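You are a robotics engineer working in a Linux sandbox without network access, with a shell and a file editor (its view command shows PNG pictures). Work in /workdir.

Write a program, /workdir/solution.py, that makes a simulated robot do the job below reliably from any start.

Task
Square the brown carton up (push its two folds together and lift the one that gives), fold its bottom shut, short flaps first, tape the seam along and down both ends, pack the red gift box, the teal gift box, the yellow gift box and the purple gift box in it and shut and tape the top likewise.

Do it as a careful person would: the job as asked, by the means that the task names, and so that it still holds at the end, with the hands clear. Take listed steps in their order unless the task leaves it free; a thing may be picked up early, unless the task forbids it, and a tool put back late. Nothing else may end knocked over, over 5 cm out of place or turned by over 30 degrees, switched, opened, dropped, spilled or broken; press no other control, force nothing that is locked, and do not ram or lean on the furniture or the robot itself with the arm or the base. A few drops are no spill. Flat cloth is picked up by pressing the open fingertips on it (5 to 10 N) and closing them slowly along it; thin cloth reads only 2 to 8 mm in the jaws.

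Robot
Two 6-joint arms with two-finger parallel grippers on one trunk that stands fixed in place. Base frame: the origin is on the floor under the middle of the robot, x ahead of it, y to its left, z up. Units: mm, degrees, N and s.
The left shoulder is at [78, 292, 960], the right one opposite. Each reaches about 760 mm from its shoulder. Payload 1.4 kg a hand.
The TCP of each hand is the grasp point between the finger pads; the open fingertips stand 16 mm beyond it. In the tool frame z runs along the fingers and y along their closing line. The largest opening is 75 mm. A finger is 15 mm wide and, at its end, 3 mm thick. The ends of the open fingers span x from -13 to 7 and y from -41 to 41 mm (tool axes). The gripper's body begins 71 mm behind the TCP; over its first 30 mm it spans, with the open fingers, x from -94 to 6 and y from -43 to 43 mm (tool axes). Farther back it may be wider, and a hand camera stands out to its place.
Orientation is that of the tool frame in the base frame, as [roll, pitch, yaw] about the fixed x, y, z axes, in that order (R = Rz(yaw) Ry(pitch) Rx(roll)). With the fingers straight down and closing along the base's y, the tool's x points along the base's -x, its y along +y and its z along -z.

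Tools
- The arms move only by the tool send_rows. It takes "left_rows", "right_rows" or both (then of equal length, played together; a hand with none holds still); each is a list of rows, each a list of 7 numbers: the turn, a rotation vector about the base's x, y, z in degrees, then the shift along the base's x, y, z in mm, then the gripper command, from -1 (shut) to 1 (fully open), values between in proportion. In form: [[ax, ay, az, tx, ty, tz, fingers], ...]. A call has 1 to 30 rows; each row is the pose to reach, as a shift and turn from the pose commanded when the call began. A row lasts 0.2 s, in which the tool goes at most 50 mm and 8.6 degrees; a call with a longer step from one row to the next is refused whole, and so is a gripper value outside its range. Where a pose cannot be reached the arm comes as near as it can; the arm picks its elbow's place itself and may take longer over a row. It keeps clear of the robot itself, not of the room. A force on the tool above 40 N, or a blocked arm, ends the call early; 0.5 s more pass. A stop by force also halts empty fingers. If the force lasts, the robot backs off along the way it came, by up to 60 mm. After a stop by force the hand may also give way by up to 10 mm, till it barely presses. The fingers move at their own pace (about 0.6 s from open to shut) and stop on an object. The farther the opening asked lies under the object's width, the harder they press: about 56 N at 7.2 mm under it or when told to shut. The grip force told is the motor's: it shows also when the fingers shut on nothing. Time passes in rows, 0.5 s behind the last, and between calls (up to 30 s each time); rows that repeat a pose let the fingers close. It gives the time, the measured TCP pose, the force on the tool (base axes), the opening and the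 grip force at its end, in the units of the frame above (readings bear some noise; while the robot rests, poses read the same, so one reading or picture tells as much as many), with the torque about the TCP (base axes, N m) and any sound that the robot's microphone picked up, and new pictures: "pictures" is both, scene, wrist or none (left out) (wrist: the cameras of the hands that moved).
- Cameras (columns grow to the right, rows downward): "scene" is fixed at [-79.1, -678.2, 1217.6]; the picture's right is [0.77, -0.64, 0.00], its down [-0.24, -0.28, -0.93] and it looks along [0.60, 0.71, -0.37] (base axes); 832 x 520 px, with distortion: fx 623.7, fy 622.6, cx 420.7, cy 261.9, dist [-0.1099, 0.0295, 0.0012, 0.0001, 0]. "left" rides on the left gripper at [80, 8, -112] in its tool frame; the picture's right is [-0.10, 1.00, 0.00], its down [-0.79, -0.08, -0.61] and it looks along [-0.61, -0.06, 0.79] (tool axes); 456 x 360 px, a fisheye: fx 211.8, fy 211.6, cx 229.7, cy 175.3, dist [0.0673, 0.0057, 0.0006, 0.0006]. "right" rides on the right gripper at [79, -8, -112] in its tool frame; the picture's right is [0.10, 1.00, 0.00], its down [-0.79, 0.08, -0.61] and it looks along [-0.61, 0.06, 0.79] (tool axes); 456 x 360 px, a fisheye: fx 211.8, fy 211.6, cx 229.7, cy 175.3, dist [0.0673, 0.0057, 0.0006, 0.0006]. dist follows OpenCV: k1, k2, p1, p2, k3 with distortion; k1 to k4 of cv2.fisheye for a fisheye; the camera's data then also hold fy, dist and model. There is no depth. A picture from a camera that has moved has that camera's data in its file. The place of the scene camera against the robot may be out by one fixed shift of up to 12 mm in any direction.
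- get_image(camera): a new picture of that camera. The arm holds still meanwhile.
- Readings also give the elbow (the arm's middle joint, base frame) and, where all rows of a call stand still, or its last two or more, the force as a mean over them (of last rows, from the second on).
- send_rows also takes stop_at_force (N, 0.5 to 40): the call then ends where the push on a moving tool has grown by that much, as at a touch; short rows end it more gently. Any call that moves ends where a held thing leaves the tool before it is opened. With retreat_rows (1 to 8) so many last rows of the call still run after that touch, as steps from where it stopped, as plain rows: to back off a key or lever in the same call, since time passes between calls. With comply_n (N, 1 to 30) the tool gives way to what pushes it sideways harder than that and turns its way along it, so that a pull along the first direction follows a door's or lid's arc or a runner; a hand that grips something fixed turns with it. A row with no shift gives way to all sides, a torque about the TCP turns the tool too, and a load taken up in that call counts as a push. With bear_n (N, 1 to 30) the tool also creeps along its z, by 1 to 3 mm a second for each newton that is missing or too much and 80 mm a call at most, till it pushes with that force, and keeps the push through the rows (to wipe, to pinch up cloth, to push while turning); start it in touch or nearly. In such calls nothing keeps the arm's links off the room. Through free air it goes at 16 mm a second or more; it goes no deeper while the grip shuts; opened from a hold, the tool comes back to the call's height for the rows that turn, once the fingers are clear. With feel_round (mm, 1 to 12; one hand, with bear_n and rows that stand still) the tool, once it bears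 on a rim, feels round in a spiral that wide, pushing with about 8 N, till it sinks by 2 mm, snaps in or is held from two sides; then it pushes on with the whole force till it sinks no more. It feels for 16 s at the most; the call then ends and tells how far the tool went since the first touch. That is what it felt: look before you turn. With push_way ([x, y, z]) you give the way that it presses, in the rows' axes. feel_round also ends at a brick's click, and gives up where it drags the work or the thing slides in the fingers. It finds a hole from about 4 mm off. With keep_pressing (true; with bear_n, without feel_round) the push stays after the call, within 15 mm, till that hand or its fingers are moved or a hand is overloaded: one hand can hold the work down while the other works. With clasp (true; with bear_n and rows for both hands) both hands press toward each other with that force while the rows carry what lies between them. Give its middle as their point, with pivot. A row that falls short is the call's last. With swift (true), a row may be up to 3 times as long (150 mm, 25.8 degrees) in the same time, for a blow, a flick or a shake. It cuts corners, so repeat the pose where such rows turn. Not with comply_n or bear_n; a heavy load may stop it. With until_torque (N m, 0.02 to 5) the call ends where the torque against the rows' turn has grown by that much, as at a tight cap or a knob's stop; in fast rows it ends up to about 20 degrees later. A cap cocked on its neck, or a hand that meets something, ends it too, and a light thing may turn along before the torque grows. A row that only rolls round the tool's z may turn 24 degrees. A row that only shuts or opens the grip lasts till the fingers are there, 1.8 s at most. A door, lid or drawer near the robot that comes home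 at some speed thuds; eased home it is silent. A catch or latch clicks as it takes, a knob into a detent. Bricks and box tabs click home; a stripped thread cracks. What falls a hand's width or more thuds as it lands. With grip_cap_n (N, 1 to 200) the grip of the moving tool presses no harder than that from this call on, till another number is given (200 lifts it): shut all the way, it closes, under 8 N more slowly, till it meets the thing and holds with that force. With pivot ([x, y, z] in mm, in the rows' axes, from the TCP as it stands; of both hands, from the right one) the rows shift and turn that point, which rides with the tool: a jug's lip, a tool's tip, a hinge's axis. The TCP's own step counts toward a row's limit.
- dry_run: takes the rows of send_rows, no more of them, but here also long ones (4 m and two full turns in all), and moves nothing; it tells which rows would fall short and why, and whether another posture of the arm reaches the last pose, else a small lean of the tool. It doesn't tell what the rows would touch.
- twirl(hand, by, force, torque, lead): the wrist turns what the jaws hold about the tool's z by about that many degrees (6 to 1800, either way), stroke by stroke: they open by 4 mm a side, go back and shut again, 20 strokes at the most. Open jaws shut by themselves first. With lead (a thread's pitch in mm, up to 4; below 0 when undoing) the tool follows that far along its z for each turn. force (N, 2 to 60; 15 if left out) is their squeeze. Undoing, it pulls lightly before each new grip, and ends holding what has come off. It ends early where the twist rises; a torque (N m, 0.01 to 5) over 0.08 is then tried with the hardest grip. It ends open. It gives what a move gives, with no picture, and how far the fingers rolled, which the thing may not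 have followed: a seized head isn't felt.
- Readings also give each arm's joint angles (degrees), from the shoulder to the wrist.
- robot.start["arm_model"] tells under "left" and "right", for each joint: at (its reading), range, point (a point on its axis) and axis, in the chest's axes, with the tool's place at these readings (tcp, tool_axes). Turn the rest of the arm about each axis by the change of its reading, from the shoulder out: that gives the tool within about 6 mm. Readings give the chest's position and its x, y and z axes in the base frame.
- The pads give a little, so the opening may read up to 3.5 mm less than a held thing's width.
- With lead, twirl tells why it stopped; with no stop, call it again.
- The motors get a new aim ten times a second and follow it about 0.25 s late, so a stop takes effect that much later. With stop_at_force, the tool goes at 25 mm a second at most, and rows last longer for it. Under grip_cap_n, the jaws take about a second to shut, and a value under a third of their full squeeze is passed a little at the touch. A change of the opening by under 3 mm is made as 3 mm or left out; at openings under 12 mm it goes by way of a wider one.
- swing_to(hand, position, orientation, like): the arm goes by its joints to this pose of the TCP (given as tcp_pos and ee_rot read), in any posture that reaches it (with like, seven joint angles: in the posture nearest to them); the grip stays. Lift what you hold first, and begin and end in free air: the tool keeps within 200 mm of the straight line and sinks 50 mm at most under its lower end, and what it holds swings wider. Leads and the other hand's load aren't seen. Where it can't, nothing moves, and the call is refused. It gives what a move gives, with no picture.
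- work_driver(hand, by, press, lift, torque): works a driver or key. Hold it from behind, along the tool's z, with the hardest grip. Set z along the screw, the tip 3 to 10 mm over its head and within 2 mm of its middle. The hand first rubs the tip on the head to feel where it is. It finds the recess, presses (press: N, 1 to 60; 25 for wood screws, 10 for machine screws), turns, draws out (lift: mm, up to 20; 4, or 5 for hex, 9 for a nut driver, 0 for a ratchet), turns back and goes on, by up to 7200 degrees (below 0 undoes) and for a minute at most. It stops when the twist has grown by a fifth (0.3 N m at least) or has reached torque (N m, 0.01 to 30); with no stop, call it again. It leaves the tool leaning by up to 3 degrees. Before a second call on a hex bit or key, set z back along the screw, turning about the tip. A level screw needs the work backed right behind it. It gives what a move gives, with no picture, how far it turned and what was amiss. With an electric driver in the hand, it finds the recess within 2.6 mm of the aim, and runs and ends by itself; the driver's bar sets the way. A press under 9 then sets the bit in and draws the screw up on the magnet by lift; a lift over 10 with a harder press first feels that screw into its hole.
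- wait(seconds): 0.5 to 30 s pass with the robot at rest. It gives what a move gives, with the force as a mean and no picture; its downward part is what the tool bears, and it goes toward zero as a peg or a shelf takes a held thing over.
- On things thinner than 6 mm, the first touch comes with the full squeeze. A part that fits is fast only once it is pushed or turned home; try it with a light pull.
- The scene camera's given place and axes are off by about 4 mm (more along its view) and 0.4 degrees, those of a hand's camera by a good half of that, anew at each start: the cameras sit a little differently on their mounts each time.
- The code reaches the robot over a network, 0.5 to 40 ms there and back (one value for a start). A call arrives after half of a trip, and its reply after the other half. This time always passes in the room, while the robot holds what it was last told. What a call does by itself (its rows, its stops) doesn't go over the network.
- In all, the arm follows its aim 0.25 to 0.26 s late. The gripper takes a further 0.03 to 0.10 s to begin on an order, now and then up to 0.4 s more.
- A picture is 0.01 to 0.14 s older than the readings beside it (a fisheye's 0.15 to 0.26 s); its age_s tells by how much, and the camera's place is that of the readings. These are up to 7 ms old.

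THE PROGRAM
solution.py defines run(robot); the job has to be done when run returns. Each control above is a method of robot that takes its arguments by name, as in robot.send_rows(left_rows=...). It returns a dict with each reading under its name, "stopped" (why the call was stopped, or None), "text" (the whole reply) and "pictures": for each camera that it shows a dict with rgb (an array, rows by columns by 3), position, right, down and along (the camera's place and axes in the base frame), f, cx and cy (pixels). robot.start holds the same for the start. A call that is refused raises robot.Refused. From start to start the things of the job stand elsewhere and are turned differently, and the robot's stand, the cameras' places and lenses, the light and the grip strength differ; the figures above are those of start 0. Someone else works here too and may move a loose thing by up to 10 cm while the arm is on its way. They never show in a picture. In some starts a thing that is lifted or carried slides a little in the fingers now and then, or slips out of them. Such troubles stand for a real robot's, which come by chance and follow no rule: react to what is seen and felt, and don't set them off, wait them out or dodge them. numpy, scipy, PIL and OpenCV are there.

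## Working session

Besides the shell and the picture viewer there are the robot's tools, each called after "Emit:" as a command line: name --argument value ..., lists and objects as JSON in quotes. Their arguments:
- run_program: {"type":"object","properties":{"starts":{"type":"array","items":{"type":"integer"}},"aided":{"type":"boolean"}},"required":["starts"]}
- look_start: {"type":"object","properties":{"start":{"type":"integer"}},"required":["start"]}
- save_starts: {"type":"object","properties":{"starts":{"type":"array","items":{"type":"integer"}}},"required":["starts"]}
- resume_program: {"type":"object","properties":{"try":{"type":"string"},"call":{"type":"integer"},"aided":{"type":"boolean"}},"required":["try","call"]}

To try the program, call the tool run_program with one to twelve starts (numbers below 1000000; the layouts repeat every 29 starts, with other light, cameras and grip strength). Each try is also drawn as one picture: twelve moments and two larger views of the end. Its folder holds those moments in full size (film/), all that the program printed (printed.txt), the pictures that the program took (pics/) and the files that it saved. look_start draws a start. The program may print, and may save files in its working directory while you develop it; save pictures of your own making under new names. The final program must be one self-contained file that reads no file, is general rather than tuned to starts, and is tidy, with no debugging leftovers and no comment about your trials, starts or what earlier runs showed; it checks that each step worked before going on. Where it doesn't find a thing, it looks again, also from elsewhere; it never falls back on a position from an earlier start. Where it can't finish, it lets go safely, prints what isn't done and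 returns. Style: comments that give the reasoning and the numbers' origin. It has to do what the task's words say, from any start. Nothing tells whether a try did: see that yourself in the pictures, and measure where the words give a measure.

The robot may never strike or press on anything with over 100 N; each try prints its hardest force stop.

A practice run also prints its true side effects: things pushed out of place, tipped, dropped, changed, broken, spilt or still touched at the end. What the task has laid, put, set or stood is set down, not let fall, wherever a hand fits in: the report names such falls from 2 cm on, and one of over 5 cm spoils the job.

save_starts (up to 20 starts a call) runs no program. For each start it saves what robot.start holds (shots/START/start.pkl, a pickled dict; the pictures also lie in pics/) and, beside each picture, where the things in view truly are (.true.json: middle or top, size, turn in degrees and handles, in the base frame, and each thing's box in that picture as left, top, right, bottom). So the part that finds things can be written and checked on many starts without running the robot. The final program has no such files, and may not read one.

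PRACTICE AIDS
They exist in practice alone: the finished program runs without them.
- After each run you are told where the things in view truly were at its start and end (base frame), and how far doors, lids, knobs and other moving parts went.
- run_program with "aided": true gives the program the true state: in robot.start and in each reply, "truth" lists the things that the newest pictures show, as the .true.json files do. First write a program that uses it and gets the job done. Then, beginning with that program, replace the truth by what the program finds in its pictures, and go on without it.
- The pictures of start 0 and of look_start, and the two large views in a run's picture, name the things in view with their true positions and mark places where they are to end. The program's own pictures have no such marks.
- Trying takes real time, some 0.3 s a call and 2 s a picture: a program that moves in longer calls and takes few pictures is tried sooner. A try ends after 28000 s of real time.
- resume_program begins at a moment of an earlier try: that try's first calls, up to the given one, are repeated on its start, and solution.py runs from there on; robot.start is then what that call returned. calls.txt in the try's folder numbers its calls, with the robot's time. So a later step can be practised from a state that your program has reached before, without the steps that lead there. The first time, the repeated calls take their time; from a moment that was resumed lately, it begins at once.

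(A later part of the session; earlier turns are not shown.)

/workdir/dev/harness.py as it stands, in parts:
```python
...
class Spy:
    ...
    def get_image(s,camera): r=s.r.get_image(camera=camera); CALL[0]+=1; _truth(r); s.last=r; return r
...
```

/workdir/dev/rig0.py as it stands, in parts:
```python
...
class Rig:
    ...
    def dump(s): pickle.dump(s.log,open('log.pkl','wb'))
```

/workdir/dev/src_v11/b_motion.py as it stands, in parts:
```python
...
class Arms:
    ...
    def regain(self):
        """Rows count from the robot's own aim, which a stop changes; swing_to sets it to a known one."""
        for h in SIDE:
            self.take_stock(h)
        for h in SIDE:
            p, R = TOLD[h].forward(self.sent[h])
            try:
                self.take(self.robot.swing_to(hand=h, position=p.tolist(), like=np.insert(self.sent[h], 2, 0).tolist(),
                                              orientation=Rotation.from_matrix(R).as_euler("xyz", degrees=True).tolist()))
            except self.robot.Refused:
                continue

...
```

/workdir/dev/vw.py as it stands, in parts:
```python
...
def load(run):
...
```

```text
fold the top's near flap
tape the top
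put the tape gun back
Done.

start 327: the program ran to its end; ended at 1184 s after 566 calls; force stops 0; side effects: none; picture: runs/107_start327/film.png
truly, at the start (base frame, mm): red gift box middle [580.0, 102.0, 786.0], turned 105.0 degrees; brown carton inside top [441.0, -111.0, 818.0], turned -108.0 degrees; teal gift box middle [559.0, 200.0, 786.0], turned 98.0 degrees; yellow gift box middle [482.0, 81.0, 786.0], turned 100.0 degrees; purple gift box middle [461.0, 179.0, 786.0], turned 107.0 degrees; brown carton front bottom flap middle [399.0, -97.0, 742.0], turned to 0.0 degrees (shut 90.0, open 0.0); brown carton left bottom flap middle [413.0, -65.0, 748.0], turned to 0.0 degrees (shut 90.0, open 0.0); brown carton back bottom flap middle [353.0, -240.0, 751.0], turned to 0.0 degrees (shut 90.0, open 0.0); brown carton left wall middle [494.0, -91.0, 748.0], turned to 2.0 degrees (shut 90.0, open 0.0); brown carton back wall middle [437.0, -267.0, 751.0], turned to 178.0 degrees (shut 90.0, open 0.0); gift board middle [521.0, 140.0, 744.0], turned 102.0 degrees; brown carton left top flap middle [575.0, -117.0, 748.0], turned to 0.0 degrees (shut 90.0, open 0.0); brown carton front top flap middle [568.0, -152.0, 742.0], turned to 0.0 degrees (shut 90.0, open 0.0); brown carton back top flap middle [522.0, -294.0, 751.0], turned to 0.0 degrees (shut 90.0, open 0.0)
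truly, at the end (base frame, mm): brown carton middle [551.0, -114.0, 792.0], turned -55.0 degrees; brown carton left top flap middle [446.0, -99.0, 839.0], turned to 90.0 degrees (shut 90.0, open 0.0); brown carton back top flap middle [457.0, -182.0, 843.0], turned to 90.2 degrees (shut 90.0, open 0.0); brown carton left wall middle [424.0, -68.0, 792.0], turned to 89.5 degrees (shut 90.0, open 0.0); brown carton back wall middle [426.0, -204.0, 792.0], turned to 90.5 degrees (shut 90.0, open 0.0); brown carton front top flap middle [520.0, -137.0, 843.0], turned to 90.3 degrees (shut 90.0, open 0.0); brown carton right top flap middle [531.0, -219.0, 839.0], turned to 90.0 degrees (shut 90.0, open 0.0); gift board middle [521.0, 140.0, 744.0], turned 102.0 degrees; brown carton right wall middle [553.0, -251.0, 792.0], turned to 89.5 degrees (shut 90.0, open 0.0)
truly, parts that move: brown carton front bottom flap turns from 90 (shut) to 0 (open) degrees: 0 at the start, -1 to 90.4 on the way, 90 at the end; brown carton left bottom flap turns from 90 (shut) to 0 (open) degrees: 0 at the start, 0 to 154.5 on the way, 89.7 at the end; brown carton back bottom flap turns from 90 (shut) to 0 (open) degrees: 0 at the start, -12.4 to 90.4 on the way, 90 at the end; brown carton left wall turns from 90 (shut) to 0 (open) degrees: 2 at the start, 2 to 135 on the way, 89.5 at the end; brown carton back wall turns from 90 (shut) to 0 (open) degrees: 178 at the start, 45 to 178 on the way, 90.5 at the end; brown carton left top flap turns from 90 (shut) to 0 (open) degrees: 0 at the start, 0 to 102.9 on the way, 90 at the end; brown carton front top flap turns from 90 (shut) to 0 (open) degrees: 0 at the start, -11 to 90.3 on the way, 90.3 at the end; brown carton back top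 flap turns from 90 (shut) to 0 (open) degrees: 0 at the start, -0.1 to 90.3 on the way, 90.2 at the end
open the flat carton
open the flat carton
stand it on its end
square it up
fold the bottom's short flaps
fold the bottom's far flap
fold the bottom's near flap
tape the bottom
tape the bottom
tip the carton over
stand it on its bottom
pack the red gift box
pack the red gift box
pack the teal gift box
pack the teal gift box
pack the yellow gift box
pack the yellow gift box
pack the purple gift box
pack the purple gift box
fold the top's short flaps
fold the top's near flap
tape the top
put the tape gun back
Done.

start 328: the program ran to its end; ended at 1197 s after 578 calls; force stops 0; side effects: none; picture: runs/107_start328/film.png
truly, at the start (base frame, mm): red gift box middle [551.0, 212.0, 786.0], turned 168.0 degrees; brown carton inside top [461.0, -203.0, 818.0], turned -90.0 degrees; teal gift box middle [454.0, 237.0, 786.0], turned 161.0 degrees; yellow gift box middle [526.0, 115.0, 786.0], turned 163.0 degrees; purple gift box middle [429.0, 140.0, 786.0], turned 170.0 degrees; brown carton left bottom flap middle [420.0, -168.0, 748.0], turned to 0.0 degrees (shut 90.0, open 0.0); brown carton front bottom flap middle [416.0, -204.0, 742.0], turned to 0.0 degrees (shut 90.0, open 0.0); gift board middle [490.0, 176.0, 744.0], turned 165.0 degrees; brown carton left wall middle [505.0, -168.0, 748.0], turned to 2.0 degrees (shut 90.0, open 0.0); brown carton back bottom flap middle [417.0, -353.0, 751.0], turned to 0.0 degrees (shut 90.0, open 0.0); brown carton left top flap middle [590.0, -167.0, 748.0], turned to 0.0 degrees (shut 90.0, open 0.0); brown carton right bottom flap middle [421.0, -389.0, 744.0], turned to -0.0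 degrees (shut 90.0, open 0.0); brown carton back wall middle [506.0, -353.0, 751.0], turned to 178.0 degrees (shut 90.0, open 0.0); brown carton right wall middle [506.0, -388.0, 744.0], turned to 2.0 degrees (shut 90.0, open 0.0)
truly, at the end (base frame, mm): brown carton left top flap middle [445.0, -96.0, 839.0], turned to 90.0 degrees (shut 90.0, open 0.0); brown carton back top flap middle [454.0, -180.0, 843.0], turned to 90.2 degrees (shut 90.0, open 0.0); brown carton left wall middle [424.0, -65.0, 792.0], turned to 88.8 degrees (shut 90.0, open 0.0); brown carton back wall middle [422.0, -202.0, 792.0], turned to 91.2 degrees (shut 90.0, open 0.0); brown carton front top flap middle [517.0, -135.0, 843.0], turned to 90.3 degrees (shut 90.0, open 0.0); brown carton right top flap middle [525.0, -220.0, 836.0], turned to 95.3 degrees (shut 90.0, open 0.0); brown carton back bottom flap middle [454.0, -180.0, 742.0], turned to 90.0 degrees (shut 90.0, open 0.0); gift board middle [490.0, 176.0, 744.0], turned 165.0 degrees; brown carton right wall middle [547.0, -251.0, 792.0], turned to 88.8 degrees (shut 90.0, open 0.0)
truly, parts that move: brown carton left bottom flap turns from 90 (shut) to 0 (open) degrees: 0 at the start, 0 to 157 on the way, 89.7 at the end; brown carton front bottom flap turns from 90 (shut) to 0 (open) degrees: 0 at the start, -0.7 to 90.5 on the way, 90.3 at the end; brown carton left wall turns from 90 (shut) to 0 (open) degrees: 2 at the start, 2 to 135 on the way, 88.8 at the end; brown carton back bottom flap turns from 90 (shut) to 0 (open) degrees: 0 at the start, -11.5 to 90.5 on the way, 90 at the end; brown carton left top flap turns from 90 (shut) to 0 (open) degrees: 0 at the start, 0 to 101.4 on the way, 90 at the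 end; brown carton right bottom flap turns from 90 (shut) to 0 (open) degrees: -0 at the start, -0.7 to 154.8 on the way, 90.4 at the end; brown carton back wall turns from 90 (shut) to 0 (open) degrees: 178 at the start, 45 to 178 on the way, 91.2 at the end; brown carton right wall turns from 90 (shut) to 0 (open) degrees: 2 at the start, 2 to 135 on the way, 88.8 at the end
open the flat carton
open the flat carton
stand it on its end
square it up
fold the bottom's short flaps
fold the bottom's far flap
fold the bottom's near flap
tape the bottom
tape the bottom
tip the carton over
stand it on its bottom
pack the red gift box
pack the red gift box
pack the teal gift box
pack the teal gift box
pack the yellow gift box
pack the yellow gift box
pack the purple gift box
pack the purple gift box
fold the top's short flaps
fold the top's near flap
tape the top
put the tape gun back
Done.

start 329: the program ran to its end; ended at 1243 s after 596 calls; force stops 0; side effects: none; picture: runs/107_start329/film.png
truly, at the start (base frame, mm): red gift box middle [470.0, 170.0, 786.0], turned -87.0 degrees; brown carton inside top [457.0, -114.0, 818.0], turned -85.0 degrees; teal gift box middle [470.0, 70.0, 786.0], turned -94.0 degrees; yellow gift box middle [570.0, 170.0, 786.0], turned -92.0 degrees; purple gift box middle [570.0, 70.0, 786.0], turned -85.0 degrees; brown carton left bottom flap middle [413.0, -83.0, 748.0], turned to 0.0 degrees (shut 90.0, open 0.0); brown carton front bottom flap middle [413.0, -119.0, 742.0], turned to 0.1 degrees (shut 90.0, open 0.0); brown carton left wall middle [498.0, -75.0, 748.0], turned to 2.0 degrees (shut 90.0, open 0.0); brown carton back bottom flap middle [426.0, -268.0, 751.0], turned to 0.0 degrees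 (shut 90.0, open 0.0); gift board middle [520.0, 120.0, 744.0], turned -90.0 degrees; brown carton right bottom flap middle [433.0, -302.0, 744.0], turned to -0.0 degrees (shut 90.0, open 0.0); brown carton back wall middle [515.0, -260.0, 751.0], turned to 178.0 degrees (shut 90.0, open 0.0); brown carton left top flap middle [582.0, -68.0, 748.0], turned to 0.0 degrees (shut 90.0, open 0.0); brown carton right wall middle [518.0, -295.0, 744.0], turned to 2.0 degrees (shut 90.0, open 0.0)
truly, at the end (base frame, mm): brown carton middle [543.0, -118.0, 792.0], turned -56.0 degrees; brown carton left top flap middle [439.0, -101.0, 839.0], turned to 90.0 degrees (shut 90.0, open 0.0); brown carton back top flap middle [449.0, -185.0, 843.0], turned to 90.2 degrees (shut 90.0, open 0.0); brown carton left wall middle [417.0, -70.0, 792.0], turned to 89.2 degrees (shut 90.0, open 0.0); brown carton back wall middle [418.0, -207.0, 792.0], turned to 90.8 degrees (shut 90.0, open 0.0); brown carton front top flap middle [512.0, -140.0, 843.0], turned to 90.3 degrees (shut 90.0, open 0.0); brown carton right top flap middle [522.0, -223.0, 839.0], turned to 90.1 degrees (shut 90.0, open 0.0); brown carton back bottom flap middle [449.0, -185.0, 742.0], turned to 90.0 degrees (shut 90.0, open 0.0); brown carton right wall middle [544.0, -255.0, 792.0], turned to 89.2 degrees (shut 90.0, open 0.0); gift board middle [520.0, 120.0, 744.0], turned -90.0 degrees
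truly, parts that move: brown carton left bottom flap turns from 90 (shut) to 0 (open) degrees: 0 at the start, 0 to 151.3 on the way, 89.7 at the end; brown carton front bottom flap turns from 90 (shut) to 0 (open) degrees: 0.1 at the start, -1 to 90.4 on the way, 90.2 at the end; brown carton left wall turns from 90 (shut) to 0 (open) degrees: 2 at the start, 2 to 135 on the way, 89.2 at the end; brown carton back bottom flap turns from 90 (shut) to 0 (open) degrees: 0 at the start, -14.5 to 90.4 on the way, 90 at the end; brown carton right bottom flap turns from 90 (shut) to 0 (open) degrees: -0 at the start, -4.5 to 143.3 on the way, 89.7 at the end; brown carton back wall turns from 90 (shut) to 0 (open) degrees: 178 at the start, 45 to 178 on the way, 90.8 at the end; brown carton left top flap turns from 90 (shut) to 0 (open) degrees: 0 at the start, -0.1 to 102.9 on the way, 90 at the end; brown carton right wall turns from 90 (shut) to 0 (open) degrees: 2 at the start, 2 to 135 on the way, 89.2 at the end
open the flat carton
open the flat carton
stand it on its end
square it up
fold the bottom's short flaps
fold the bottom's far flap
fold the bottom's near flap
tape the bottom
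tape the bottom
tip the carton over
stand it on its bottom
pack the red gift box
pack the red gift box
pack the teal gift box
pack the teal gift box
pack the yellow gift box
pack the yellow gift box
pack the purple gift box
pack the purple gift box
fold the top's short flaps
fold the top's near flap
tape the top
put the tape gun back
Done.

start 330: the program ran to its end; ended at 1242 s after 595 calls; force stops 0; side effects: none; picture: runs/107_start330/film.png
truly, at the start (base frame, mm): red gift box middle [494.0, 54.0, 786.0], turned 10.0 degrees; brown carton inside top [486.0, -130.0, 818.0], turned -100.0 degrees; teal gift box middle [593.0, 66.0, 786.0], turned 3.0 degrees; yellow gift box middle [482.0, 153.0, 786.0], turned 5.0 degrees; purple gift box middle [581.0, 165.0, 786.0], turned 12.0 degrees; brown carton front bottom flap middle [442.0, -123.0, 742.0], turned to 0.0 degrees (shut 90.0, open 0.0); brown carton back bottom flap middle [417.0, -271.0, 751.0], turned to 0.0 degrees (shut 90.0, open 0.0); brown carton left bottom flap middle [452.0, -89.0, 748.0], turned to 0.0 degrees (shut 90.0, open 0.0); brown carton right bottom flap middle [415.0, -306.0, 744.0], turned to -0.0 degrees (shut 90.0, open 0.0); brown carton back wall middle [505.0, -286.0, 751.0], turned to 178.0 degrees (shut 90.0, open 0.0); brown carton left wall middle [536.0, -103.0, 748.0], turned to 2.0 degrees (shut 90.0, open 0.0); gift board middle [537.0, 110.0, 744.0], turned 7.0 degrees; brown carton right wall middle [499.0, -320.0, 744.0], turned to 2.0 degrees (shut 90.0, open 0.0); brown carton left top flap middle [619.0, -117.0, 748.0], turned to 0.0 degrees (shut 90.0, open 0.0); brown carton front top flap middle [617.0, -153.0, 742.0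], turned to 0.0 degrees (shut 90.0, open 0.0); brown carton back top flap middle [592.0, -300.0, 751.0], turned to 0.0 degrees (shut 90.0, open 0.0)
truly, at the end (base frame, mm): brown carton left top flap middle [445.0, -122.0, 839.0], turned to 90.0 degrees (shut 90.0, open 0.0); brown carton left wall middle [423.0, -91.0, 792.0], turned to 89.1 degrees (shut 90.0, open 0.0); brown carton back top flap middle [454.0, -206.0, 843.0], turned to 90.2 degrees (shut 90.0, open 0.0); brown carton back wall middle [423.0, -227.0, 792.0], turned to 90.9 degrees (shut 90.0, open 0.0); brown carton front top flap middle [517.0, -161.0, 843.0], turned to 90.3 degrees (shut 90.0, open 0.0); brown carton back bottom flap middle [454.0, -206.0, 742.0], turned to 90.0 degrees (shut 90.0, open 0.0); brown carton right top flap middle [527.0, -244.0, 839.0], turned to 90.5 degrees (shut 90.0, open 0.0); brown carton right wall middle [549.0, -276.0, 792.0], turned to 89.1 degrees (shut 90.0, open 0.0); gift board middle [537.0, 110.0, 744.0], turned 7.0 degrees
truly, parts that move: brown carton front bottom flap turns from 90 (shut) to 0 (open) degrees: 0 at the start, -1 to 90.3 on the way, 90 at the end; brown carton back bottom flap turns from 90 (shut) to 0 (open) degrees: 0 at the start, -10.1 to 90.3 on the way, 90 at the end; brown carton left bottom flap turns from 90 (shut) to 0 (open) degrees: 0 at the start, 0 to 154.7 on the way, 89.7 at the end; brown carton right bottom flap turns from 90 (shut) to 0 (open) degrees: -0 at the start, -2.8 to 148.3 on the way, 89.7 at the end; brown carton back wall turns from 90 (shut) to 0 (open) degrees: 178 at the start, 45 to 178 on the way, 90.9 at the end; brown carton left wall turns from 90 (shut) to 0 (open) degrees: 2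 at the start, 2 to 135 on the way, 89.1 at the end; brown carton right wall turns from 90 (shut) to 0 (open) degrees: 2 at the start, 2 to 135 on the way, 89.1 at the end; brown carton left top flap turns from 90 (shut) to 0 (open) degrees: 0 at the start, 0 to 102.7 on the way, 90 at the end
open the flat carton
open the flat carton
stand it on its end
square it up
fold the bottom's short flaps
fold the bottom's far flap
fold the bottom's near flap
tape the bottom
tape the bottom
tip the carton over
stand it on its bottom
pack the red gift box
pack the red gift box
pack the teal gift box
pack the teal gift box
pack the yellow gift box
pack the yellow gift box
pack the purple gift box
pack the purple gift box
fold the top's short flaps
fold the top's near flap
tape the top
put the tape gun back
Done.

start 331: the program ran to its end; ended at 1418 s after 661 calls; force stops 0; side effects: none; picture: runs/107_start331/film.png
truly, at the start (base frame, mm): brown carton middle [403.0, -191.0, 742.0], turned -79.0 degrees; red gift box middle [380.0, 2.0, 786.0], turned 3.0 degrees; brown carton inside top [359.0, -200.0, 818.0], turned -79.0 degrees; teal gift box middle [480.0, 2.0, 786.0], turned -4.0 degrees; yellow gift box middle [380.0, 102.0, 786.0], turned -2.0 degrees; purple gift box middle [480.0, 102.0, 786.0], turned 5.0 degrees; brown carton left bottom flap middle [313.0, -173.0, 748.0], turned to 0.0 degrees (shut 90.0, open 0.0); brown carton front bottom flap middle [316.0, -208.0, 742.0], turned to 0.0 degrees (shut 90.0, open 0.0); brown carton left wall middle [396.0, -157.0, 748.0], turned to 2.0 degrees (shut 90.0, open 0.0); brown carton back bottom flap middle [345.0, -355.0, 751.0], turned to 0.0 degrees (shut 90.0, open 0.0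); brown carton back wall middle [432.0, -338.0, 751.0], turned to 178.0 degrees (shut 90.0, open 0.0); brown carton left top flap middle [480.0, -140.0, 748.0], turned to 0.0 degrees (shut 90.0, open 0.0); brown carton front top flap middle [490.0, -174.0, 742.0], turned to 0.0 degrees (shut 90.0, open 0.0); brown carton right bottom flap middle [355.0, -389.0, 744.0], turned to -0.0 degrees (shut 90.0, open 0.0); brown carton right wall middle [439.0, -373.0, 744.0], turned to 2.0 degrees (shut 90.0, open 0.0); gift board middle [430.0, 52.0, 744.0], turned 0.0 degrees
truly, at the end (base frame, mm): brown carton middle [546.0, -185.0, 792.0], turned -52.0 degrees; brown carton left top flap middle [441.0, -175.0, 839.0], turned to 90.0 degrees (shut 90.0, open 0.0); brown carton left wall middle [417.0, -145.0, 792.0], turned to 88.8 degrees (shut 90.0, open 0.0); brown carton back top flap middle [456.0, -258.0, 843.0], turned to 90.2 degrees (shut 90.0, open 0.0); brown carton back wall middle [426.0, -281.0, 792.0], turned to 91.2 degrees (shut 90.0, open 0.0); brown carton front top flap middle [515.0, -208.0, 843.0], turned to 90.3 degrees (shut 90.0, open 0.0); gift board middle [430.0, 52.0, 744.0], turned 0.0 degrees; brown carton back bottom flap middle [456.0, -258.0, 742.0], turned to 90.0 degrees (shut 90.0, open 0.0); brown carton right top flap middle [531.0, -292.0, 839.0], turned to 90.9 degrees (shut 90.0, open 0.0); brown carton right wall middle [554.0, -321.0, 792.0], turned to 88.8 degrees (shut 90.0, open 0.0)
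truly, parts that move: brown carton left bottom flap turns from 90 (shut) to 0 (open) degrees: 0 at the start, 0 to 155.2 on the way, 89.7 at the end; brown carton front bottom flap turns from 90 (shut) to 0 (open) degrees: 0 at the start, -1.1 to 90.3 on the way, 90.1 at the end; brown carton left wall turns from 90 (shut) to 0 (open) degrees: 2 at the start, 2 to 135 on the way, 88.8 at the end; brown carton back bottom flap turns from 90 (shut) to 0 (open) degrees: 0 at the start, -11.7 to 90.4 on the way, 90 at the end; brown carton back wall turns from 90 (shut) to 0 (open) degrees: 178 at the start, 45 to 178 on the way, 91.2 at the end; brown carton left top flap turns from 90 (shut) to 0 (open) degrees: 0 at the start, -1.1 to 102.6 on the way, 90 at the end; brown carton front top flap turns from 90 (shut) to 0 (open) degrees: 0 at the start, -11.1 to 90.3 on the way, 90.3 at the end; brown carton right bottom flap turns from 90 (shut) to 0 (open) degrees: -0 at the start, -4.5 to 149 on the way, 89.7 at the end
open the flat carton
open the flat carton
stand it on its end
square it up
fold the bottom's short flaps
fold the bottom's far flap
fold the bottom's near flap
tape the bottom
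Trouble: not where it was: gun
tape the bottom
tape the bottom
tip the carton over
Trouble: a move was cut short: stopped in row 16 (left hand): the arm was blocked; the commanded pose is now the measured one
move it back to its place
tip the carton over
stand it on its bottom
pack the red gift box
pack the teal gift box
pack the teal gift box
pack the yellow gift box
pack the yellow gift box
pack the purple gift box
pack the purple gift box
fold the top's short flaps
fold the top's near flap
tape the top
put the tape gun back
Done.

start 332: the program ran to its end; ended at 1293 s after 619 calls; force stops 0; side effects: none; picture: runs/107_start332/film.png
truly, at the start (base frame, mm): red gift box middle [582.0, 63.0, 786.0], turned 108.0 degrees; brown carton inside top [475.0, -165.0, 818.0], turned -90.0 degrees; teal gift box middle [557.0, 160.0, 786.0], turned 101.0 degrees; yellow gift box middle [485.0, 38.0, 786.0], turned 103.0 degrees; purple gift box middle [460.0, 135.0, 786.0], turned 110.0 degrees; brown carton left bottom flap middle [435.0, -130.0, 748.0], turned to 0.0 degrees (shut 90.0, open 0.0); brown carton front bottom flap middle [431.0, -165.0, 742.0], turned to 0.0 degrees (shut 90.0, open 0.0); brown carton back bottom flap middle [431.0, -315.0, 751.0], turned to 0.0 degrees (shut 90.0, open 0.0); brown carton left wall middle [520.0, -130.0, 748.0], turned to 2.0 degrees (shut 90.0, open 0.0); brown carton right bottom flap middle [435.0, -350.0, 744.0], turned to -0.0 degrees (shut 90.0, open 0.0); gift board middle [521.0, 99.0, 744.0], turned 105.0 degrees; brown carton back wall middle [520.0, -315.0, 751.0], turned to 178.0 degrees (shut 90.0, open 0.0); brown carton right wall middle [520.0, -350.0, 744.0], turned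 to 2.0 degrees (shut 90.0, open 0.0); brown carton left top flap middle [605.0, -130.0, 748.0], turned to 0.0 degrees (shut 90.0, open 0.0); brown carton front top flap middle [609.0, -165.0, 742.0], turned to 0.0 degrees (shut 90.0, open 0.0); brown carton back top flap middle [609.0, -315.0, 751.0], turned to 0.0 degrees (shut 90.0, open 0.0)
truly, at the end (base frame, mm): brown carton middle [556.0, -152.0, 792.0], turned -56.0 degrees; brown carton left top flap middle [455.0, -135.0, 839.0], turned to 90.0 degrees (shut 90.0, open 0.0); brown carton left wall middle [432.0, -105.0, 792.0], turned to 87.4 degrees (shut 90.0, open 0.0); brown carton back top flap middle [464.0, -222.0, 843.0], turned to 90.2 degrees (shut 90.0, open 0.0); brown carton back wall middle [432.0, -243.0, 792.0], turned to 92.6 degrees (shut 90.0, open 0.0); brown carton front top flap middle [525.0, -173.0, 843.0], turned to 90.3 degrees (shut 90.0, open 0.0); brown carton back bottom flap middle [464.0, -222.0, 742.0], turned to 90.0 degrees (shut 90.0, open 0.0); brown carton right top flap middle [534.0, -260.0, 838.0], turned to 91.4 degrees (shut 90.0, open 0.0); gift board middle [521.0, 99.0, 744.0], turned 105.0 degrees; brown carton right wall middle [557.0, -290.0, 792.0], turned to 87.4 degrees (shut 90.0, open 0.0)
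truly, parts that move: brown carton left bottom flap turns from 90 (shut) to 0 (open) degrees: 0 at the start, 0 to 151.8 on the way, 89.7 at the end; brown carton front bottom flap turns from 90 (shut) to 0 (open) degrees: 0 at the start, -0.6 to 90.4 on the way, 90 at the end; brown carton back bottom flap turns from 90 (shut) to 0 (open) degrees: 0 at the start, -11.4 to 90.3 on the way, 90 at the end; brown carton left wall turns from 90 (shut) to 0 (open) degrees: 2 at the start, 2 to 135 on the way, 87.4 at the end; brown carton right bottom flap turns from 90 (shut) to 0 (open) degrees: -0 at the start, -1.9 to 150.5 on the way, 89.7 at the end; brown carton back wall turns from 90 (shut) to 0 (open) degrees: 178 at the start, 45 to 178 on the way, 92.6 at the end; brown carton right wall turns from 90 (shut) to 0 (open) degrees: 2 at the start, 2 to 135 on the way, 87.4 at the end; brown carton left top flap turns from 90 (shut) to 0 (open) degrees: 0 at the start, 0 to 102.1 on the way, 90 at the end
open the flat carton
open the flat carton
stand it on its end
square it up
fold the bottom's short flaps
fold the bottom's far flap
fold the bottom's near flap
tape the bottom
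tape the bottom
tip the carton over
stand it on its bottom
pack the red gift box
Trouble: not where it was: red
pack the red gift box
pack the red gift box
pack the teal gift box
pack the teal gift box
pack the yellow gift box
pack the yellow gift box
pack the purple gift box
pack the purple gift box
fold the top's short flaps
fold the top's near flap
tape the top
put the tape gun back
Done.

start 333: the program ran to its end; ended at 1156 s after 559 calls; force stops 0; side effects: none; picture: runs/107_start333/film.png
truly, at the start (base frame, mm): red gift box middle [487.0, 185.0, 786.0], turned -85.0 degrees; brown carton inside top [470.0, -165.0, 818.0], turned -94.0 degrees; teal gift box middle [491.0, 85.0, 786.0], turned -92.0 degrees; yellow gift box middle [587.0, 189.0, 786.0], turned -90.0 degrees; purple gift box middle [591.0, 89.0, 786.0], turned -83.0 degrees; brown carton left bottom flap middle [432.0, -127.0, 748.0], turned to 0.0 degrees (shut 90.0, open 0.0); brown carton front bottom flap middle [425.0, -162.0, 742.0], turned to 0.0 degrees (shut 90.0, open 0.0); brown carton left wall middle [516.0, -133.0, 748.0], turned to 2.0 degrees (shut 90.0, open 0.0); brown carton back bottom flap middle [415.0, -311.0, 751.0], turned to 0.0 degrees (shut 90.0, open 0.0); gift board middle [539.0, 137.0, 744.0], turned -88.0 degrees; brown carton right bottom flap middle [417.0, -347.0, 744.0], turned to -0.0 degrees (shut 90.0, open 0.0); brown carton back wall middle [504.0, -317.0, 751.0], turned to 178.0 degrees (shut 90.0, open 0.0); brown carton left top flap middle [601.0, -138.0, 748.0], turned to 0.0 degrees (shut 90.0, open 0.0); brown carton front top flap middle [603.0, -174.0, 742.0], turned to 0.0 degrees (shut 90.0, open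 0.0); brown carton right wall middle [502.0, -353.0, 744.0], turned to 2.0 degrees (shut 90.0, open 0.0); brown carton back top flap middle [593.0, -323.0, 751.0], turned to 0.0 degrees (shut 90.0, open 0.0)
truly, at the end (base frame, mm): brown carton left top flap middle [442.0, -96.0, 839.0], turned to 90.0 degrees (shut 90.0, open 0.0); brown carton back top flap middle [454.0, -181.0, 843.0], turned to 90.2 degrees (shut 90.0, open 0.0); brown carton left wall middle [418.0, -66.0, 792.0], turned to 88.1 degrees (shut 90.0, open 0.0); brown carton back wall middle [423.0, -203.0, 792.0], turned to 91.9 degrees (shut 90.0, open 0.0); brown carton front top flap middle [514.0, -132.0, 843.0], turned to 90.3 degrees (shut 90.0, open 0.0); brown carton back bottom flap middle [454.0, -181.0, 742.0], turned to 90.0 degrees (shut 90.0, open 0.0); brown carton right top flap middle [526.0, -217.0, 839.0], turned to 90.0 degrees (shut 90.0, open 0.0); brown carton right wall middle [549.0, -247.0, 792.0], turned to 88.1 degrees (shut 90.0, open 0.0); gift board middle [539.0, 137.0, 744.0], turned -88.0 degrees
truly, parts that move: brown carton left bottom flap turns from 90 (shut) to 0 (open) degrees: 0 at the start, 0 to 149.4 on the way, 89.7 at the end; brown carton front bottom flap turns from 90 (shut) to 0 (open) degrees: 0 at the start, -0.5 to 90.4 on the way, 90 at the end; brown carton left wall turns from 90 (shut) to 0 (open) degrees: 2 at the start, 2 to 135 on the way, 88.1 at the end; brown carton back bottom flap turns from 90 (shut) to 0 (open) degrees: 0 at the start, -11.2 to 90.4 on the way, 90 at the end; brown carton right bottom flap turns from 90 (shut) to 0 (open) degrees: -0 at the start, -0.7 to 152.3 on the way, 89.7 at the end; brown carton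 back wall turns from 90 (shut) to 0 (open) degrees: 178 at the start, 45 to 178 on the way, 91.9 at the end; brown carton left top flap turns from 90 (shut) to 0 (open) degrees: 0 at the start, 0 to 102 on the way, 90 at the end; brown carton front top flap turns from 90 (shut) to 0 (open) degrees: 0 at the start, -12.6 to 90.3 on the way, 90.3 at the end
open the flat carton
open the flat carton
stand it on its end
square it up
fold the bottom's short flaps
fold the bottom's far flap
fold the bottom's near flap
tape the bottom
tape the bottom
tip the carton over
stand it on its bottom
pack the red gift box
pack the red gift box
pack the teal gift box
pack the teal gift box
pack the yellow gift box
pack the yellow gift box
pack the purple gift box
pack the purple gift box
fold the top's short flaps
fold the top's near flap
tape the top
put the tape gun back
Done.
```

View /workdir/runs/107_start331/film.png

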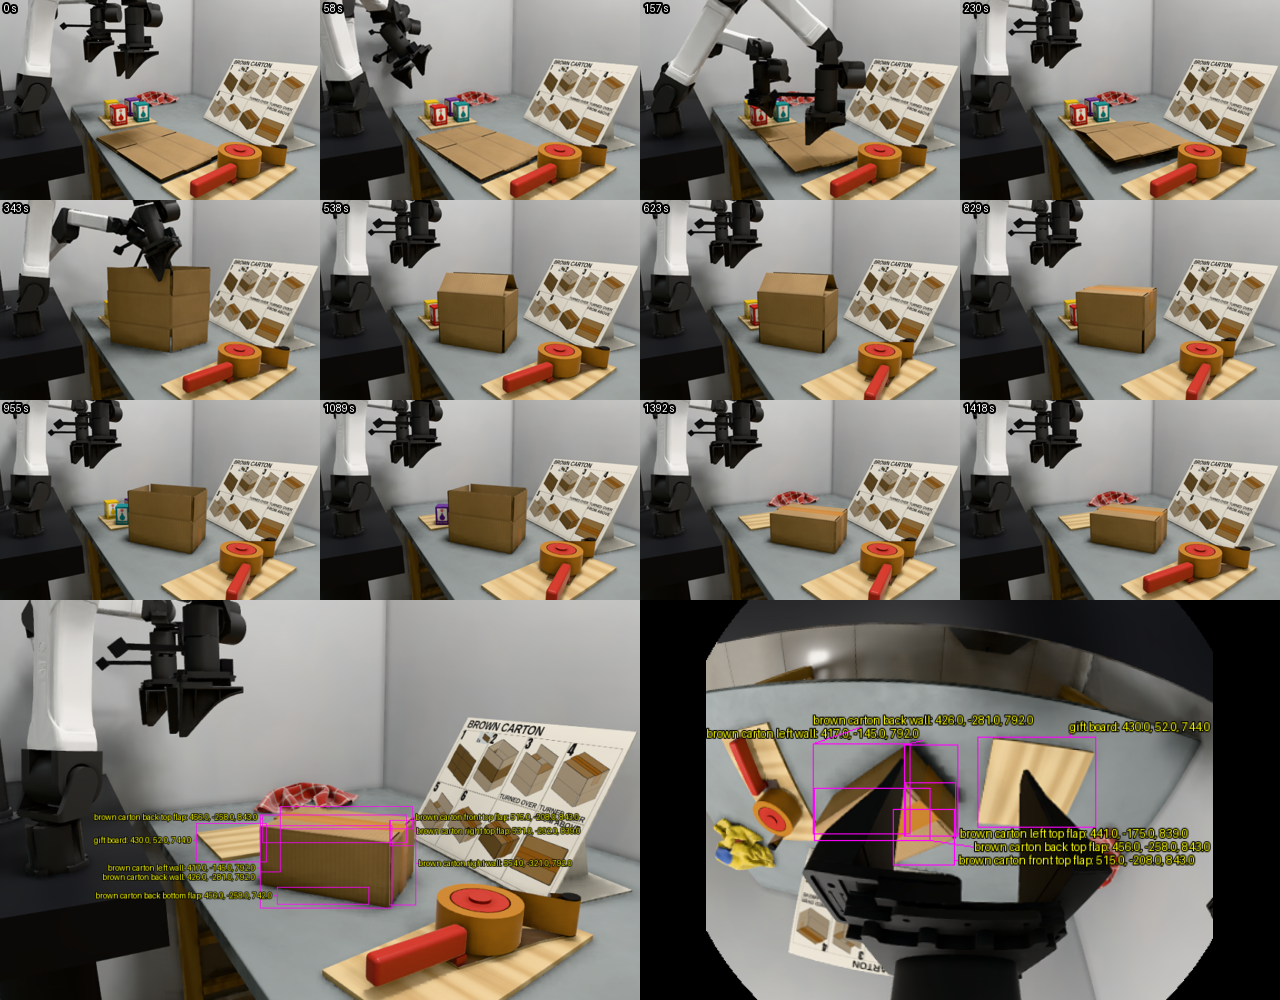

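```bash
cd /workdir; ls runs/107_start331 runs/107_start331/film; ls runs/107_start331/pics | tail -5; ls runs/107_start331/pics | wc -l; cat dev/end.py; grep -n -i "blocked" runs/107_start331/calls.txt | head; head -5 runs/107_start331/calls.txt | cut -c1-300
```

```text
runs/107_start331:
calls.txt
film
film.png
pics
printed.txt
solution.py

runs/107_start331/film:
00_0s.png
01_58s.png
02_157s.png
03_230s.png
04_343s.png
05_538s.png
06_623s.png
07_829s.png
08_955s.png
09_1089s.png
10_1392s.png
11_1418s.png
700_scene.png
701_right.json
701_right.png
702_left.json
702_left.png
378
"end.py run start... : last pictures of tries side by side"
import sys,glob,cv2,numpy as np
rows=[]
for s in sys.argv[2:]:
    d=f'/workdir/runs/{sys.argv[1]}_start{s}/pics/'; ims=[]
    for c in ('scene','right','left'):
        f=sorted(glob.glob(d+f'*_{c}.png'),key=lambda p:int(p.split('/')[-1].split('_')[0]))[-1]; im=cv2.imread(f); ims.append(cv2.resize(im,(im.shape[1]*360//im.shape[0],360)))
    rows.append(np.hstack(ims))
cv2.imwrite('/workdir/dev/z.png',np.vstack(rows))
1 3.4 s send_rows
2 3.5 s get_image
3 3.6 s get_image
4 3.7 s get_image
5 8.4 s send_rows
```

```bash
cd /workdir; cat > dev/ends.py <<'EOF'
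"ends.py run start...: end views (scene, right, left) cropped round the carton"
import sys,glob,cv2,json,numpy as np
tiles=[]
for s in sys.argv[2:]:
    d=f'/workdir/runs/{sys.argv[1]}_start{s}/pics/'; ims=[]
    for c,half in (('scene',130),('right',85),('left',85)):
        f=sorted(glob.glob(d+f'*_{c}.png'),key=lambda p:int(p.split('/')[-1].split('_')[0]))[-1]; im=cv2.imread(f)
        js=glob.glob(f[:-4]+'.json') or sorted(glob.glob(d+f'*_{c}.json')); J=json.load(open(js[0]))
        P=(np.array([485,-180,810.])-J['position'])@np.array([J['right'],J['down'],J['along']]).T; r=np.hypot(*P[:2])
        uv=P[:2]*(J['f']/P[2] if c=='scene' else J['f']*np.arctan2(r,P[2])/r)+[J['cx'],J['cy']]
        k=125/half; ims.append(cv2.warpAffine(im,np.array([[k,0,125-uv[0]*k],[0,k,110-uv[1]*k]]),(250,220),flags=cv2.INTER_CUBIC))
    t=np.hstack(ims); cv2.putText(t,s,(4,18),0,.6,(255,255,255),2); tiles.append(t)
if len(tiles)%2: tiles.append(tiles[0]*0)
cv2.imwrite('/workdir/dev/z.png',np.vstack([np.hstack(tiles[i:i+2]) for i in range(0,len(tiles),2)]))
EOF
python3 dev/ends.py 107 324 325 326 327 328 329 330 331 332 333
```

```text
(no output)
```

View /workdir/dev/z.png

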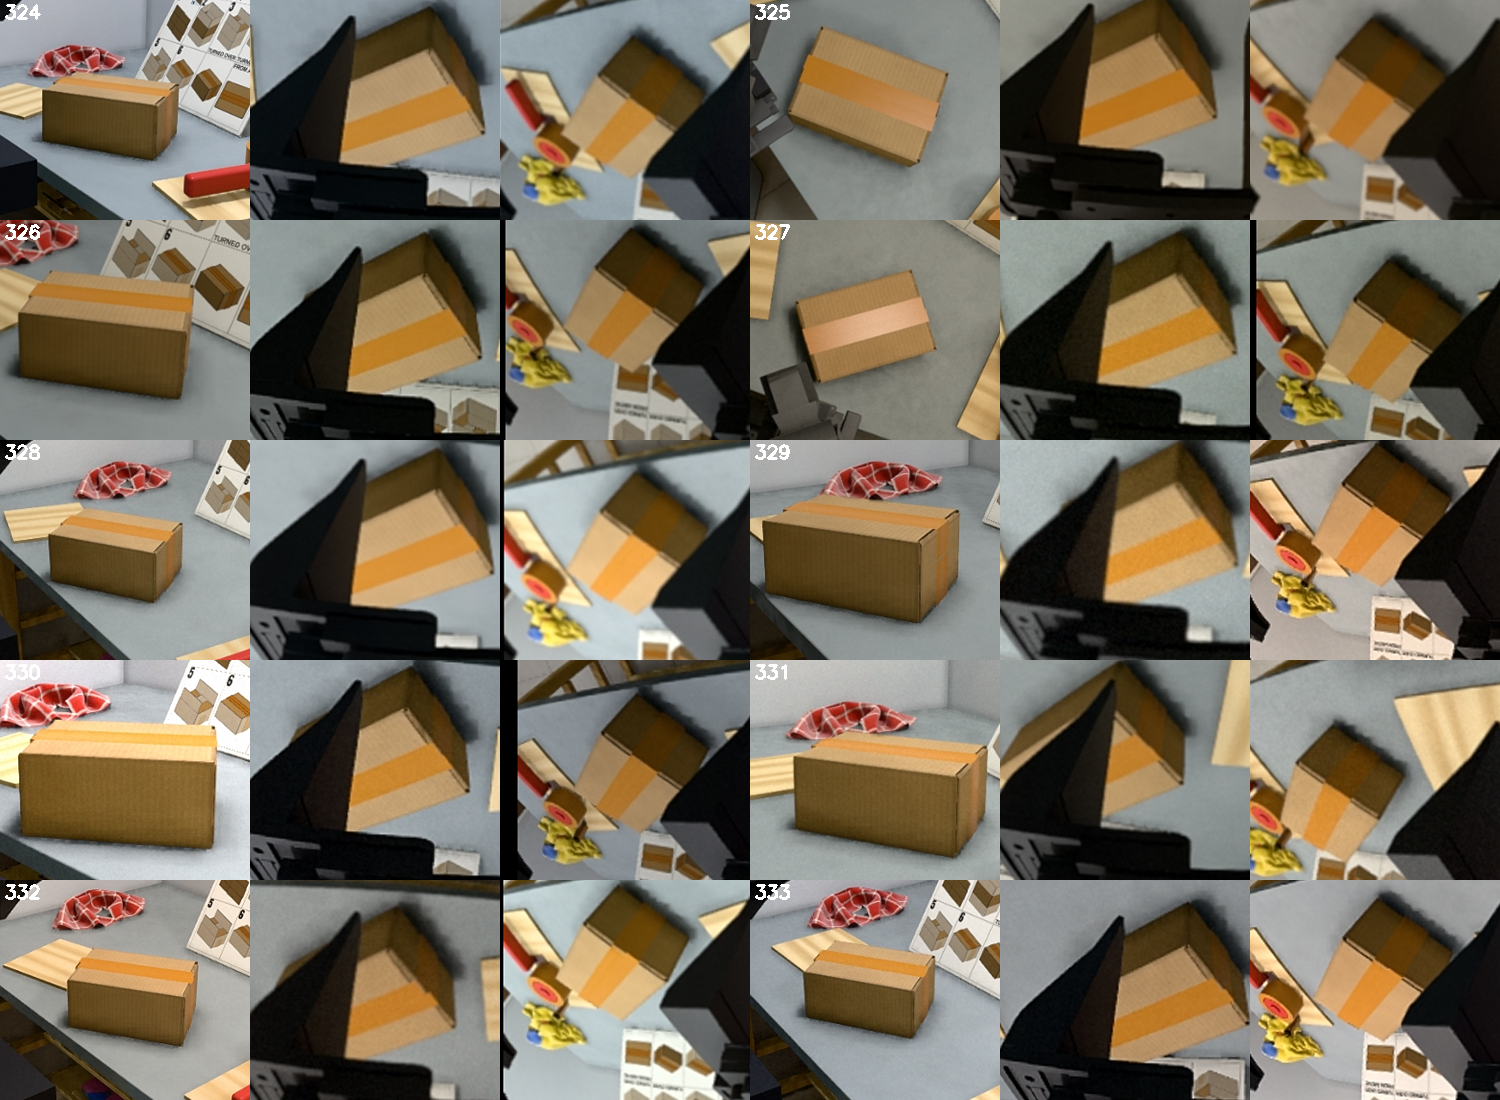

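```bash
cd /workdir; awk '$2>=760 && $2<=900' runs/107_start331/calls.txt | tr '\n' ';' | cut -c1-3000; echo; ls runs/107_start331/pics | awk -F_ '$1>=360 && $1<=420' | grep png | tr '\n' ' '; echo; grep -n "def clasp" -A48 src/f_steps.py; grep -n "def tip" -A24 src/f_steps.py
```

```text
321 768.6 s send_rows;322 768.6 s get_image;323 768.7 s get_image;324 769.9 s send_rows;325 770.9 s send_rows;326 772.6 s send_rows;327 774.6 s send_rows;328 778.8 s send_rows;329 779.6 s swing_to;330 780.3 s swing_to;331 781.2 s send_rows;332 782.4 s send_rows;333 783.8 s send_rows;334 786.3 s send_rows;335 793.4 s send_rows;336 793.5 s get_image;337 793.6 s get_image;338 793.6 s get_image;339 806.9 s send_rows;340 807.0 s get_image;341 807.0 s get_image;342 808.3 s send_rows;343 809.2 s send_rows;344 811.0 s send_rows;345 813.1 s send_rows;346 815.9 s send_rows;347 818.6 s send_rows;348 821.0 s send_rows;349 829.3 s send_rows;350 829.4 s get_image;351 829.5 s get_image;352 829.5 s get_image;353 838.0 s send_rows;354 838.0 s get_image;355 838.1 s get_image;356 839.4 s send_rows;357 840.3 s send_rows;358 842.0 s send_rows;359 844.4 s send_rows;360 847.6 s send_rows;361 850.5 s send_rows;362 854.3 s send_rows;363 856.6 s send_rows;364 864.2 s send_rows;365 864.3 s get_image;366 864.4 s get_image;367 864.5 s get_image;368 871.2 s send_rows;369 871.2 s get_image;370 872.4 s send_rows;371 873.3 s send_rows;372 875.1 s send_rows;373 878.0 s send_rows;374 880.4 s send_rows;375 882.5 s send_rows;376 885.3 s send_rows;377 886.6 s send_rows;378 888.1 s send_rows;379 890.7 s send_rows;380 890.7 s get_image;381 890.8 s get_image;382 890.9 s get_image;383 893.8 s send_rows;384 893.9 s get_image;385 895.0 s send_rows;386 896.1 s send_rows;387 896.1 s get_image;388 897.7 s send_rows;389 898.6 s send_rows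;390 899.6 s send_rows;

361_left.png 362_right.png 375_scene.png 376_right.png 377_left.png 379_left.png 380_right.png 389_scene.png 390_right.png 391_left.png 393_left.png 394_right.png 404_scene.png 405_right.png 406_left.png 408_right.png 419_scene.png 420_right.png 
886:    def clasp(self, state, stages):
887-        """The shut fingertips clasp the carton by its end walls and take it through the stages.
888-
889-        state(t) gives the point between the fingertips, the hands' turn, and the carton."""
890-        arms, first, last = self.arms, stages[0], stages[-1]
891-
892-        def ranking(h):
893-            s, stops = SIDE[h], []
894-            for t, out in ((first, 30), *((t, 3) for t in stages), (last, 30)):
895-                axle, T, carton = state(t)
896-                stops.append(Stop(axle + s * carton.U * (113.5 + out), T, self.around() + carton.blocks()))
897-            return arms[h].rank(stops, lambda G: (angle(G[..., 2], -s * self.box.U) - 45) ** 2 / 100, want=12)
898-
899-        chosen, _ = choose_both(arms, **{h: ranking(h) for h in SIDE})
900-
901-        def ways(t, out=3, push=4.5, up=0):
902-            axle, T, carton = state(t)
903-            return {h: Way(axle + s * carton.U * (113.5 + out) + up * Z, T @ chosen[h], 0, -s * carton.U * push) for h, s in SIDE.items()}
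904-
905-        self.approach(**ways(first, 40, 0, 15))
906-        arms.settle(ways(first, 20, 0))
907-        arms.go(ways(first, push=1), pace=5, learn=0.5, free={h: self.box.U for h in SIDE})
908-        arms.go(ways(first), pace=4, dwell=2)
909-        self.eyes.peek()  # DEV
910-        for a, b in zip(stages, stages[1:]):
911-            arms.go(together([ways(t) for t in np.linspace(a, b, 6)[1:]]), pace=9)
912-            self.eyes.peek()  # DEV
913-        arms.relax()
914-        arms.go(together([ways(last, push=0), ways(last, 30, 0)]), pace=8)
915-
916-    def move_back(self):
917-        """Slide the standing carton to its place. Clasped near the robot's side, it is in reach even if it has turned away."""
918-        box = self.box
919-
920-        def state(f):
921-            spin = yawed(f * (self.berth.yaw - box.yaw))
922-            carton = box.but(centre=between(box.centre, self.berth.centre, f), U=spin @ box.U)
923-            return carton.point(0, -50, -30), spin, carton
924-
925-        self.moves += 1
926-        self.clasp(state, (0, 0.5, 1))
927-        self.box = state(1)[2]
928-
929-    def tip_over(self):
930-        """Lay the carton on its far wall, so that its open end faces the robot.
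931-
932-        It is clasped nearer to the robot than its weight: then the weight turns it the same way as
933-        the hands do. Past `turned` it pivots on its far edge."""
934-        box, yaw, turned = self.box, -76.0, 55
929:    def tip_over(self):
930-        """Lay the carton on its far wall, so that its open end faces the robot.
931-
932-        It is clasped nearer to the robot than its weight: then the weight turns it the same way as
933-        the hands do. Past `turned` it pivots on its far edge."""
934-        box, yaw, turned = self.box, -76.0, 55
935-        ahead = yawed(yaw)[:, 1]
936-        goal = Carton.lying(*(self.spot(227 + 30, 180, yaw, (455, -150)) + 37 * ahead[:2]), yaw, sealed=True)
937-        half, tall = 78.5, HALF_HEIGHT[LONG] + FLAP
938-
939-        def state(t):
940-            f = ease(t / turned)
941-            spin = yawed(f * (yaw - box.yaw))
942-            U = spin @ box.U
943-            edge = between(box.centre + half * box.N - tall * Z, goal.centre + tall * goal.A - half * Z, f)
944-            axes = turn(-U * t) @ spin @ box.axes
945-            centre = edge + axes @ [0, -half, tall] + Z * np.interp(t, (0, 15, turned - 8, turned + 12, 90), (0, 8, 12, 0, -3))
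946-            return centre + axes @ [0, -40, 13], turn(-U * min(t, turned)) @ spin, box.but(centre=centre, U=U, A=axes[:, 2])
947-
948-        self.maybe = [box, goal, Carton.standing(*goal.centre[:2], yaw, sealed=True)]
949-        self.clasp(state, (0, 28, turned, 90))
950-        self.box = goal
951-
952-    # -------- packing
953-
```

```bash
cd /workdir; ls runs/107_start331/pics | grep png | sort -n | awk -F_ '$1>=325 && $1<=400' | tr '\n' ' '; python3 - <<'EOF'
import cv2,numpy as np,glob
d='/workdir/runs/107_start331/pics/'
fs=sorted([f for f in glob.glob(d+'*.png') if 340<=int(f.split('/')[-1].split('_')[0])<=380],key=lambda p:int(p.split('/')[-1].split('_')[0]))
ims=[]
for f in fs:
    im=cv2.imread(f); im=cv2.resize(im,(456,300)); cv2.putText(im,f.split('/')[-1],(4,18),0,.6,(0,255,255),2); ims.append(im)
while len(ims)%3: ims.append(ims[0]*0)
cv2.imwrite('/workdir/dev/z.png',np.vstack([np.hstack(ims[i:i+3]) for i in range(0,len(ims),3)]))
EOF
```

```text
345_right.png 348_right.png 357_scene.png 358_right.png 359_left.png 361_left.png 362_right.png 375_scene.png 376_right.png 377_left.png 379_left.png 380_right.png 389_scene.png 390_right.png 391_left.png 393_left.png 394_right.png 
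```

View /workdir/dev/z.png

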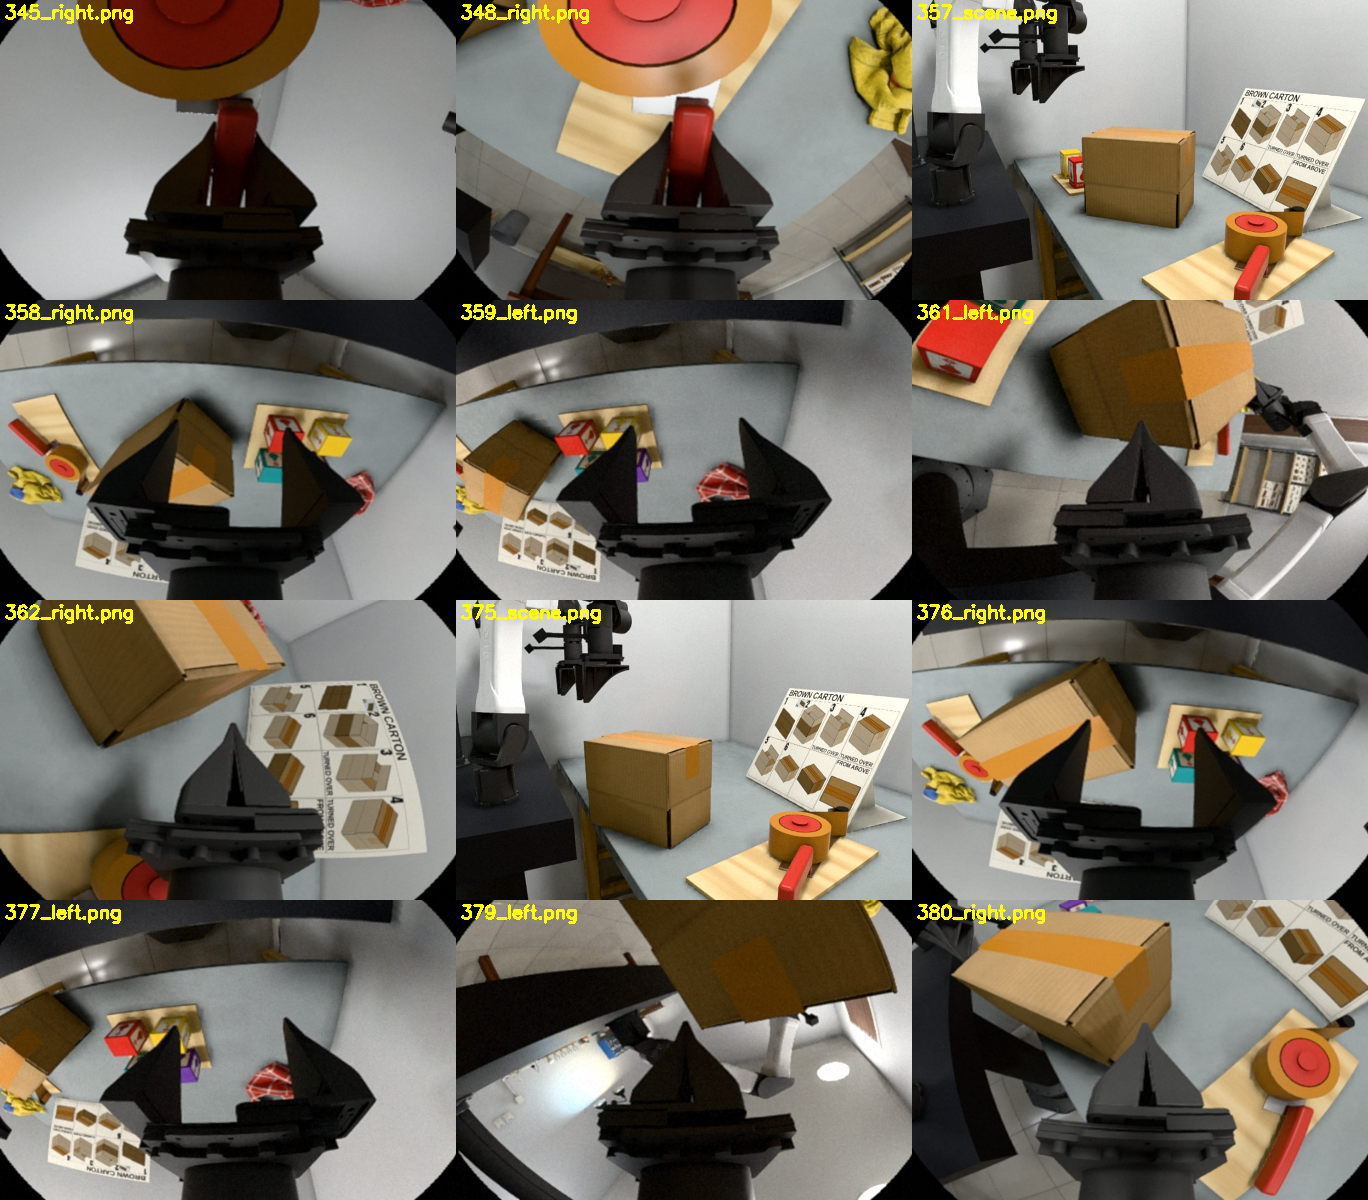

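```bash
cd /workdir; cat > solution.py <<'EOF'
import pickle
def run(robot):
    print(robot.start["text"])
    pickle.dump({k:v for k,v in robot.start.items() if k!='pictures'},open('reply.pkl','wb'))
    for c in ('scene','left','right'): robot.get_image(camera=c)
EOF
```

```text
(no output)
```

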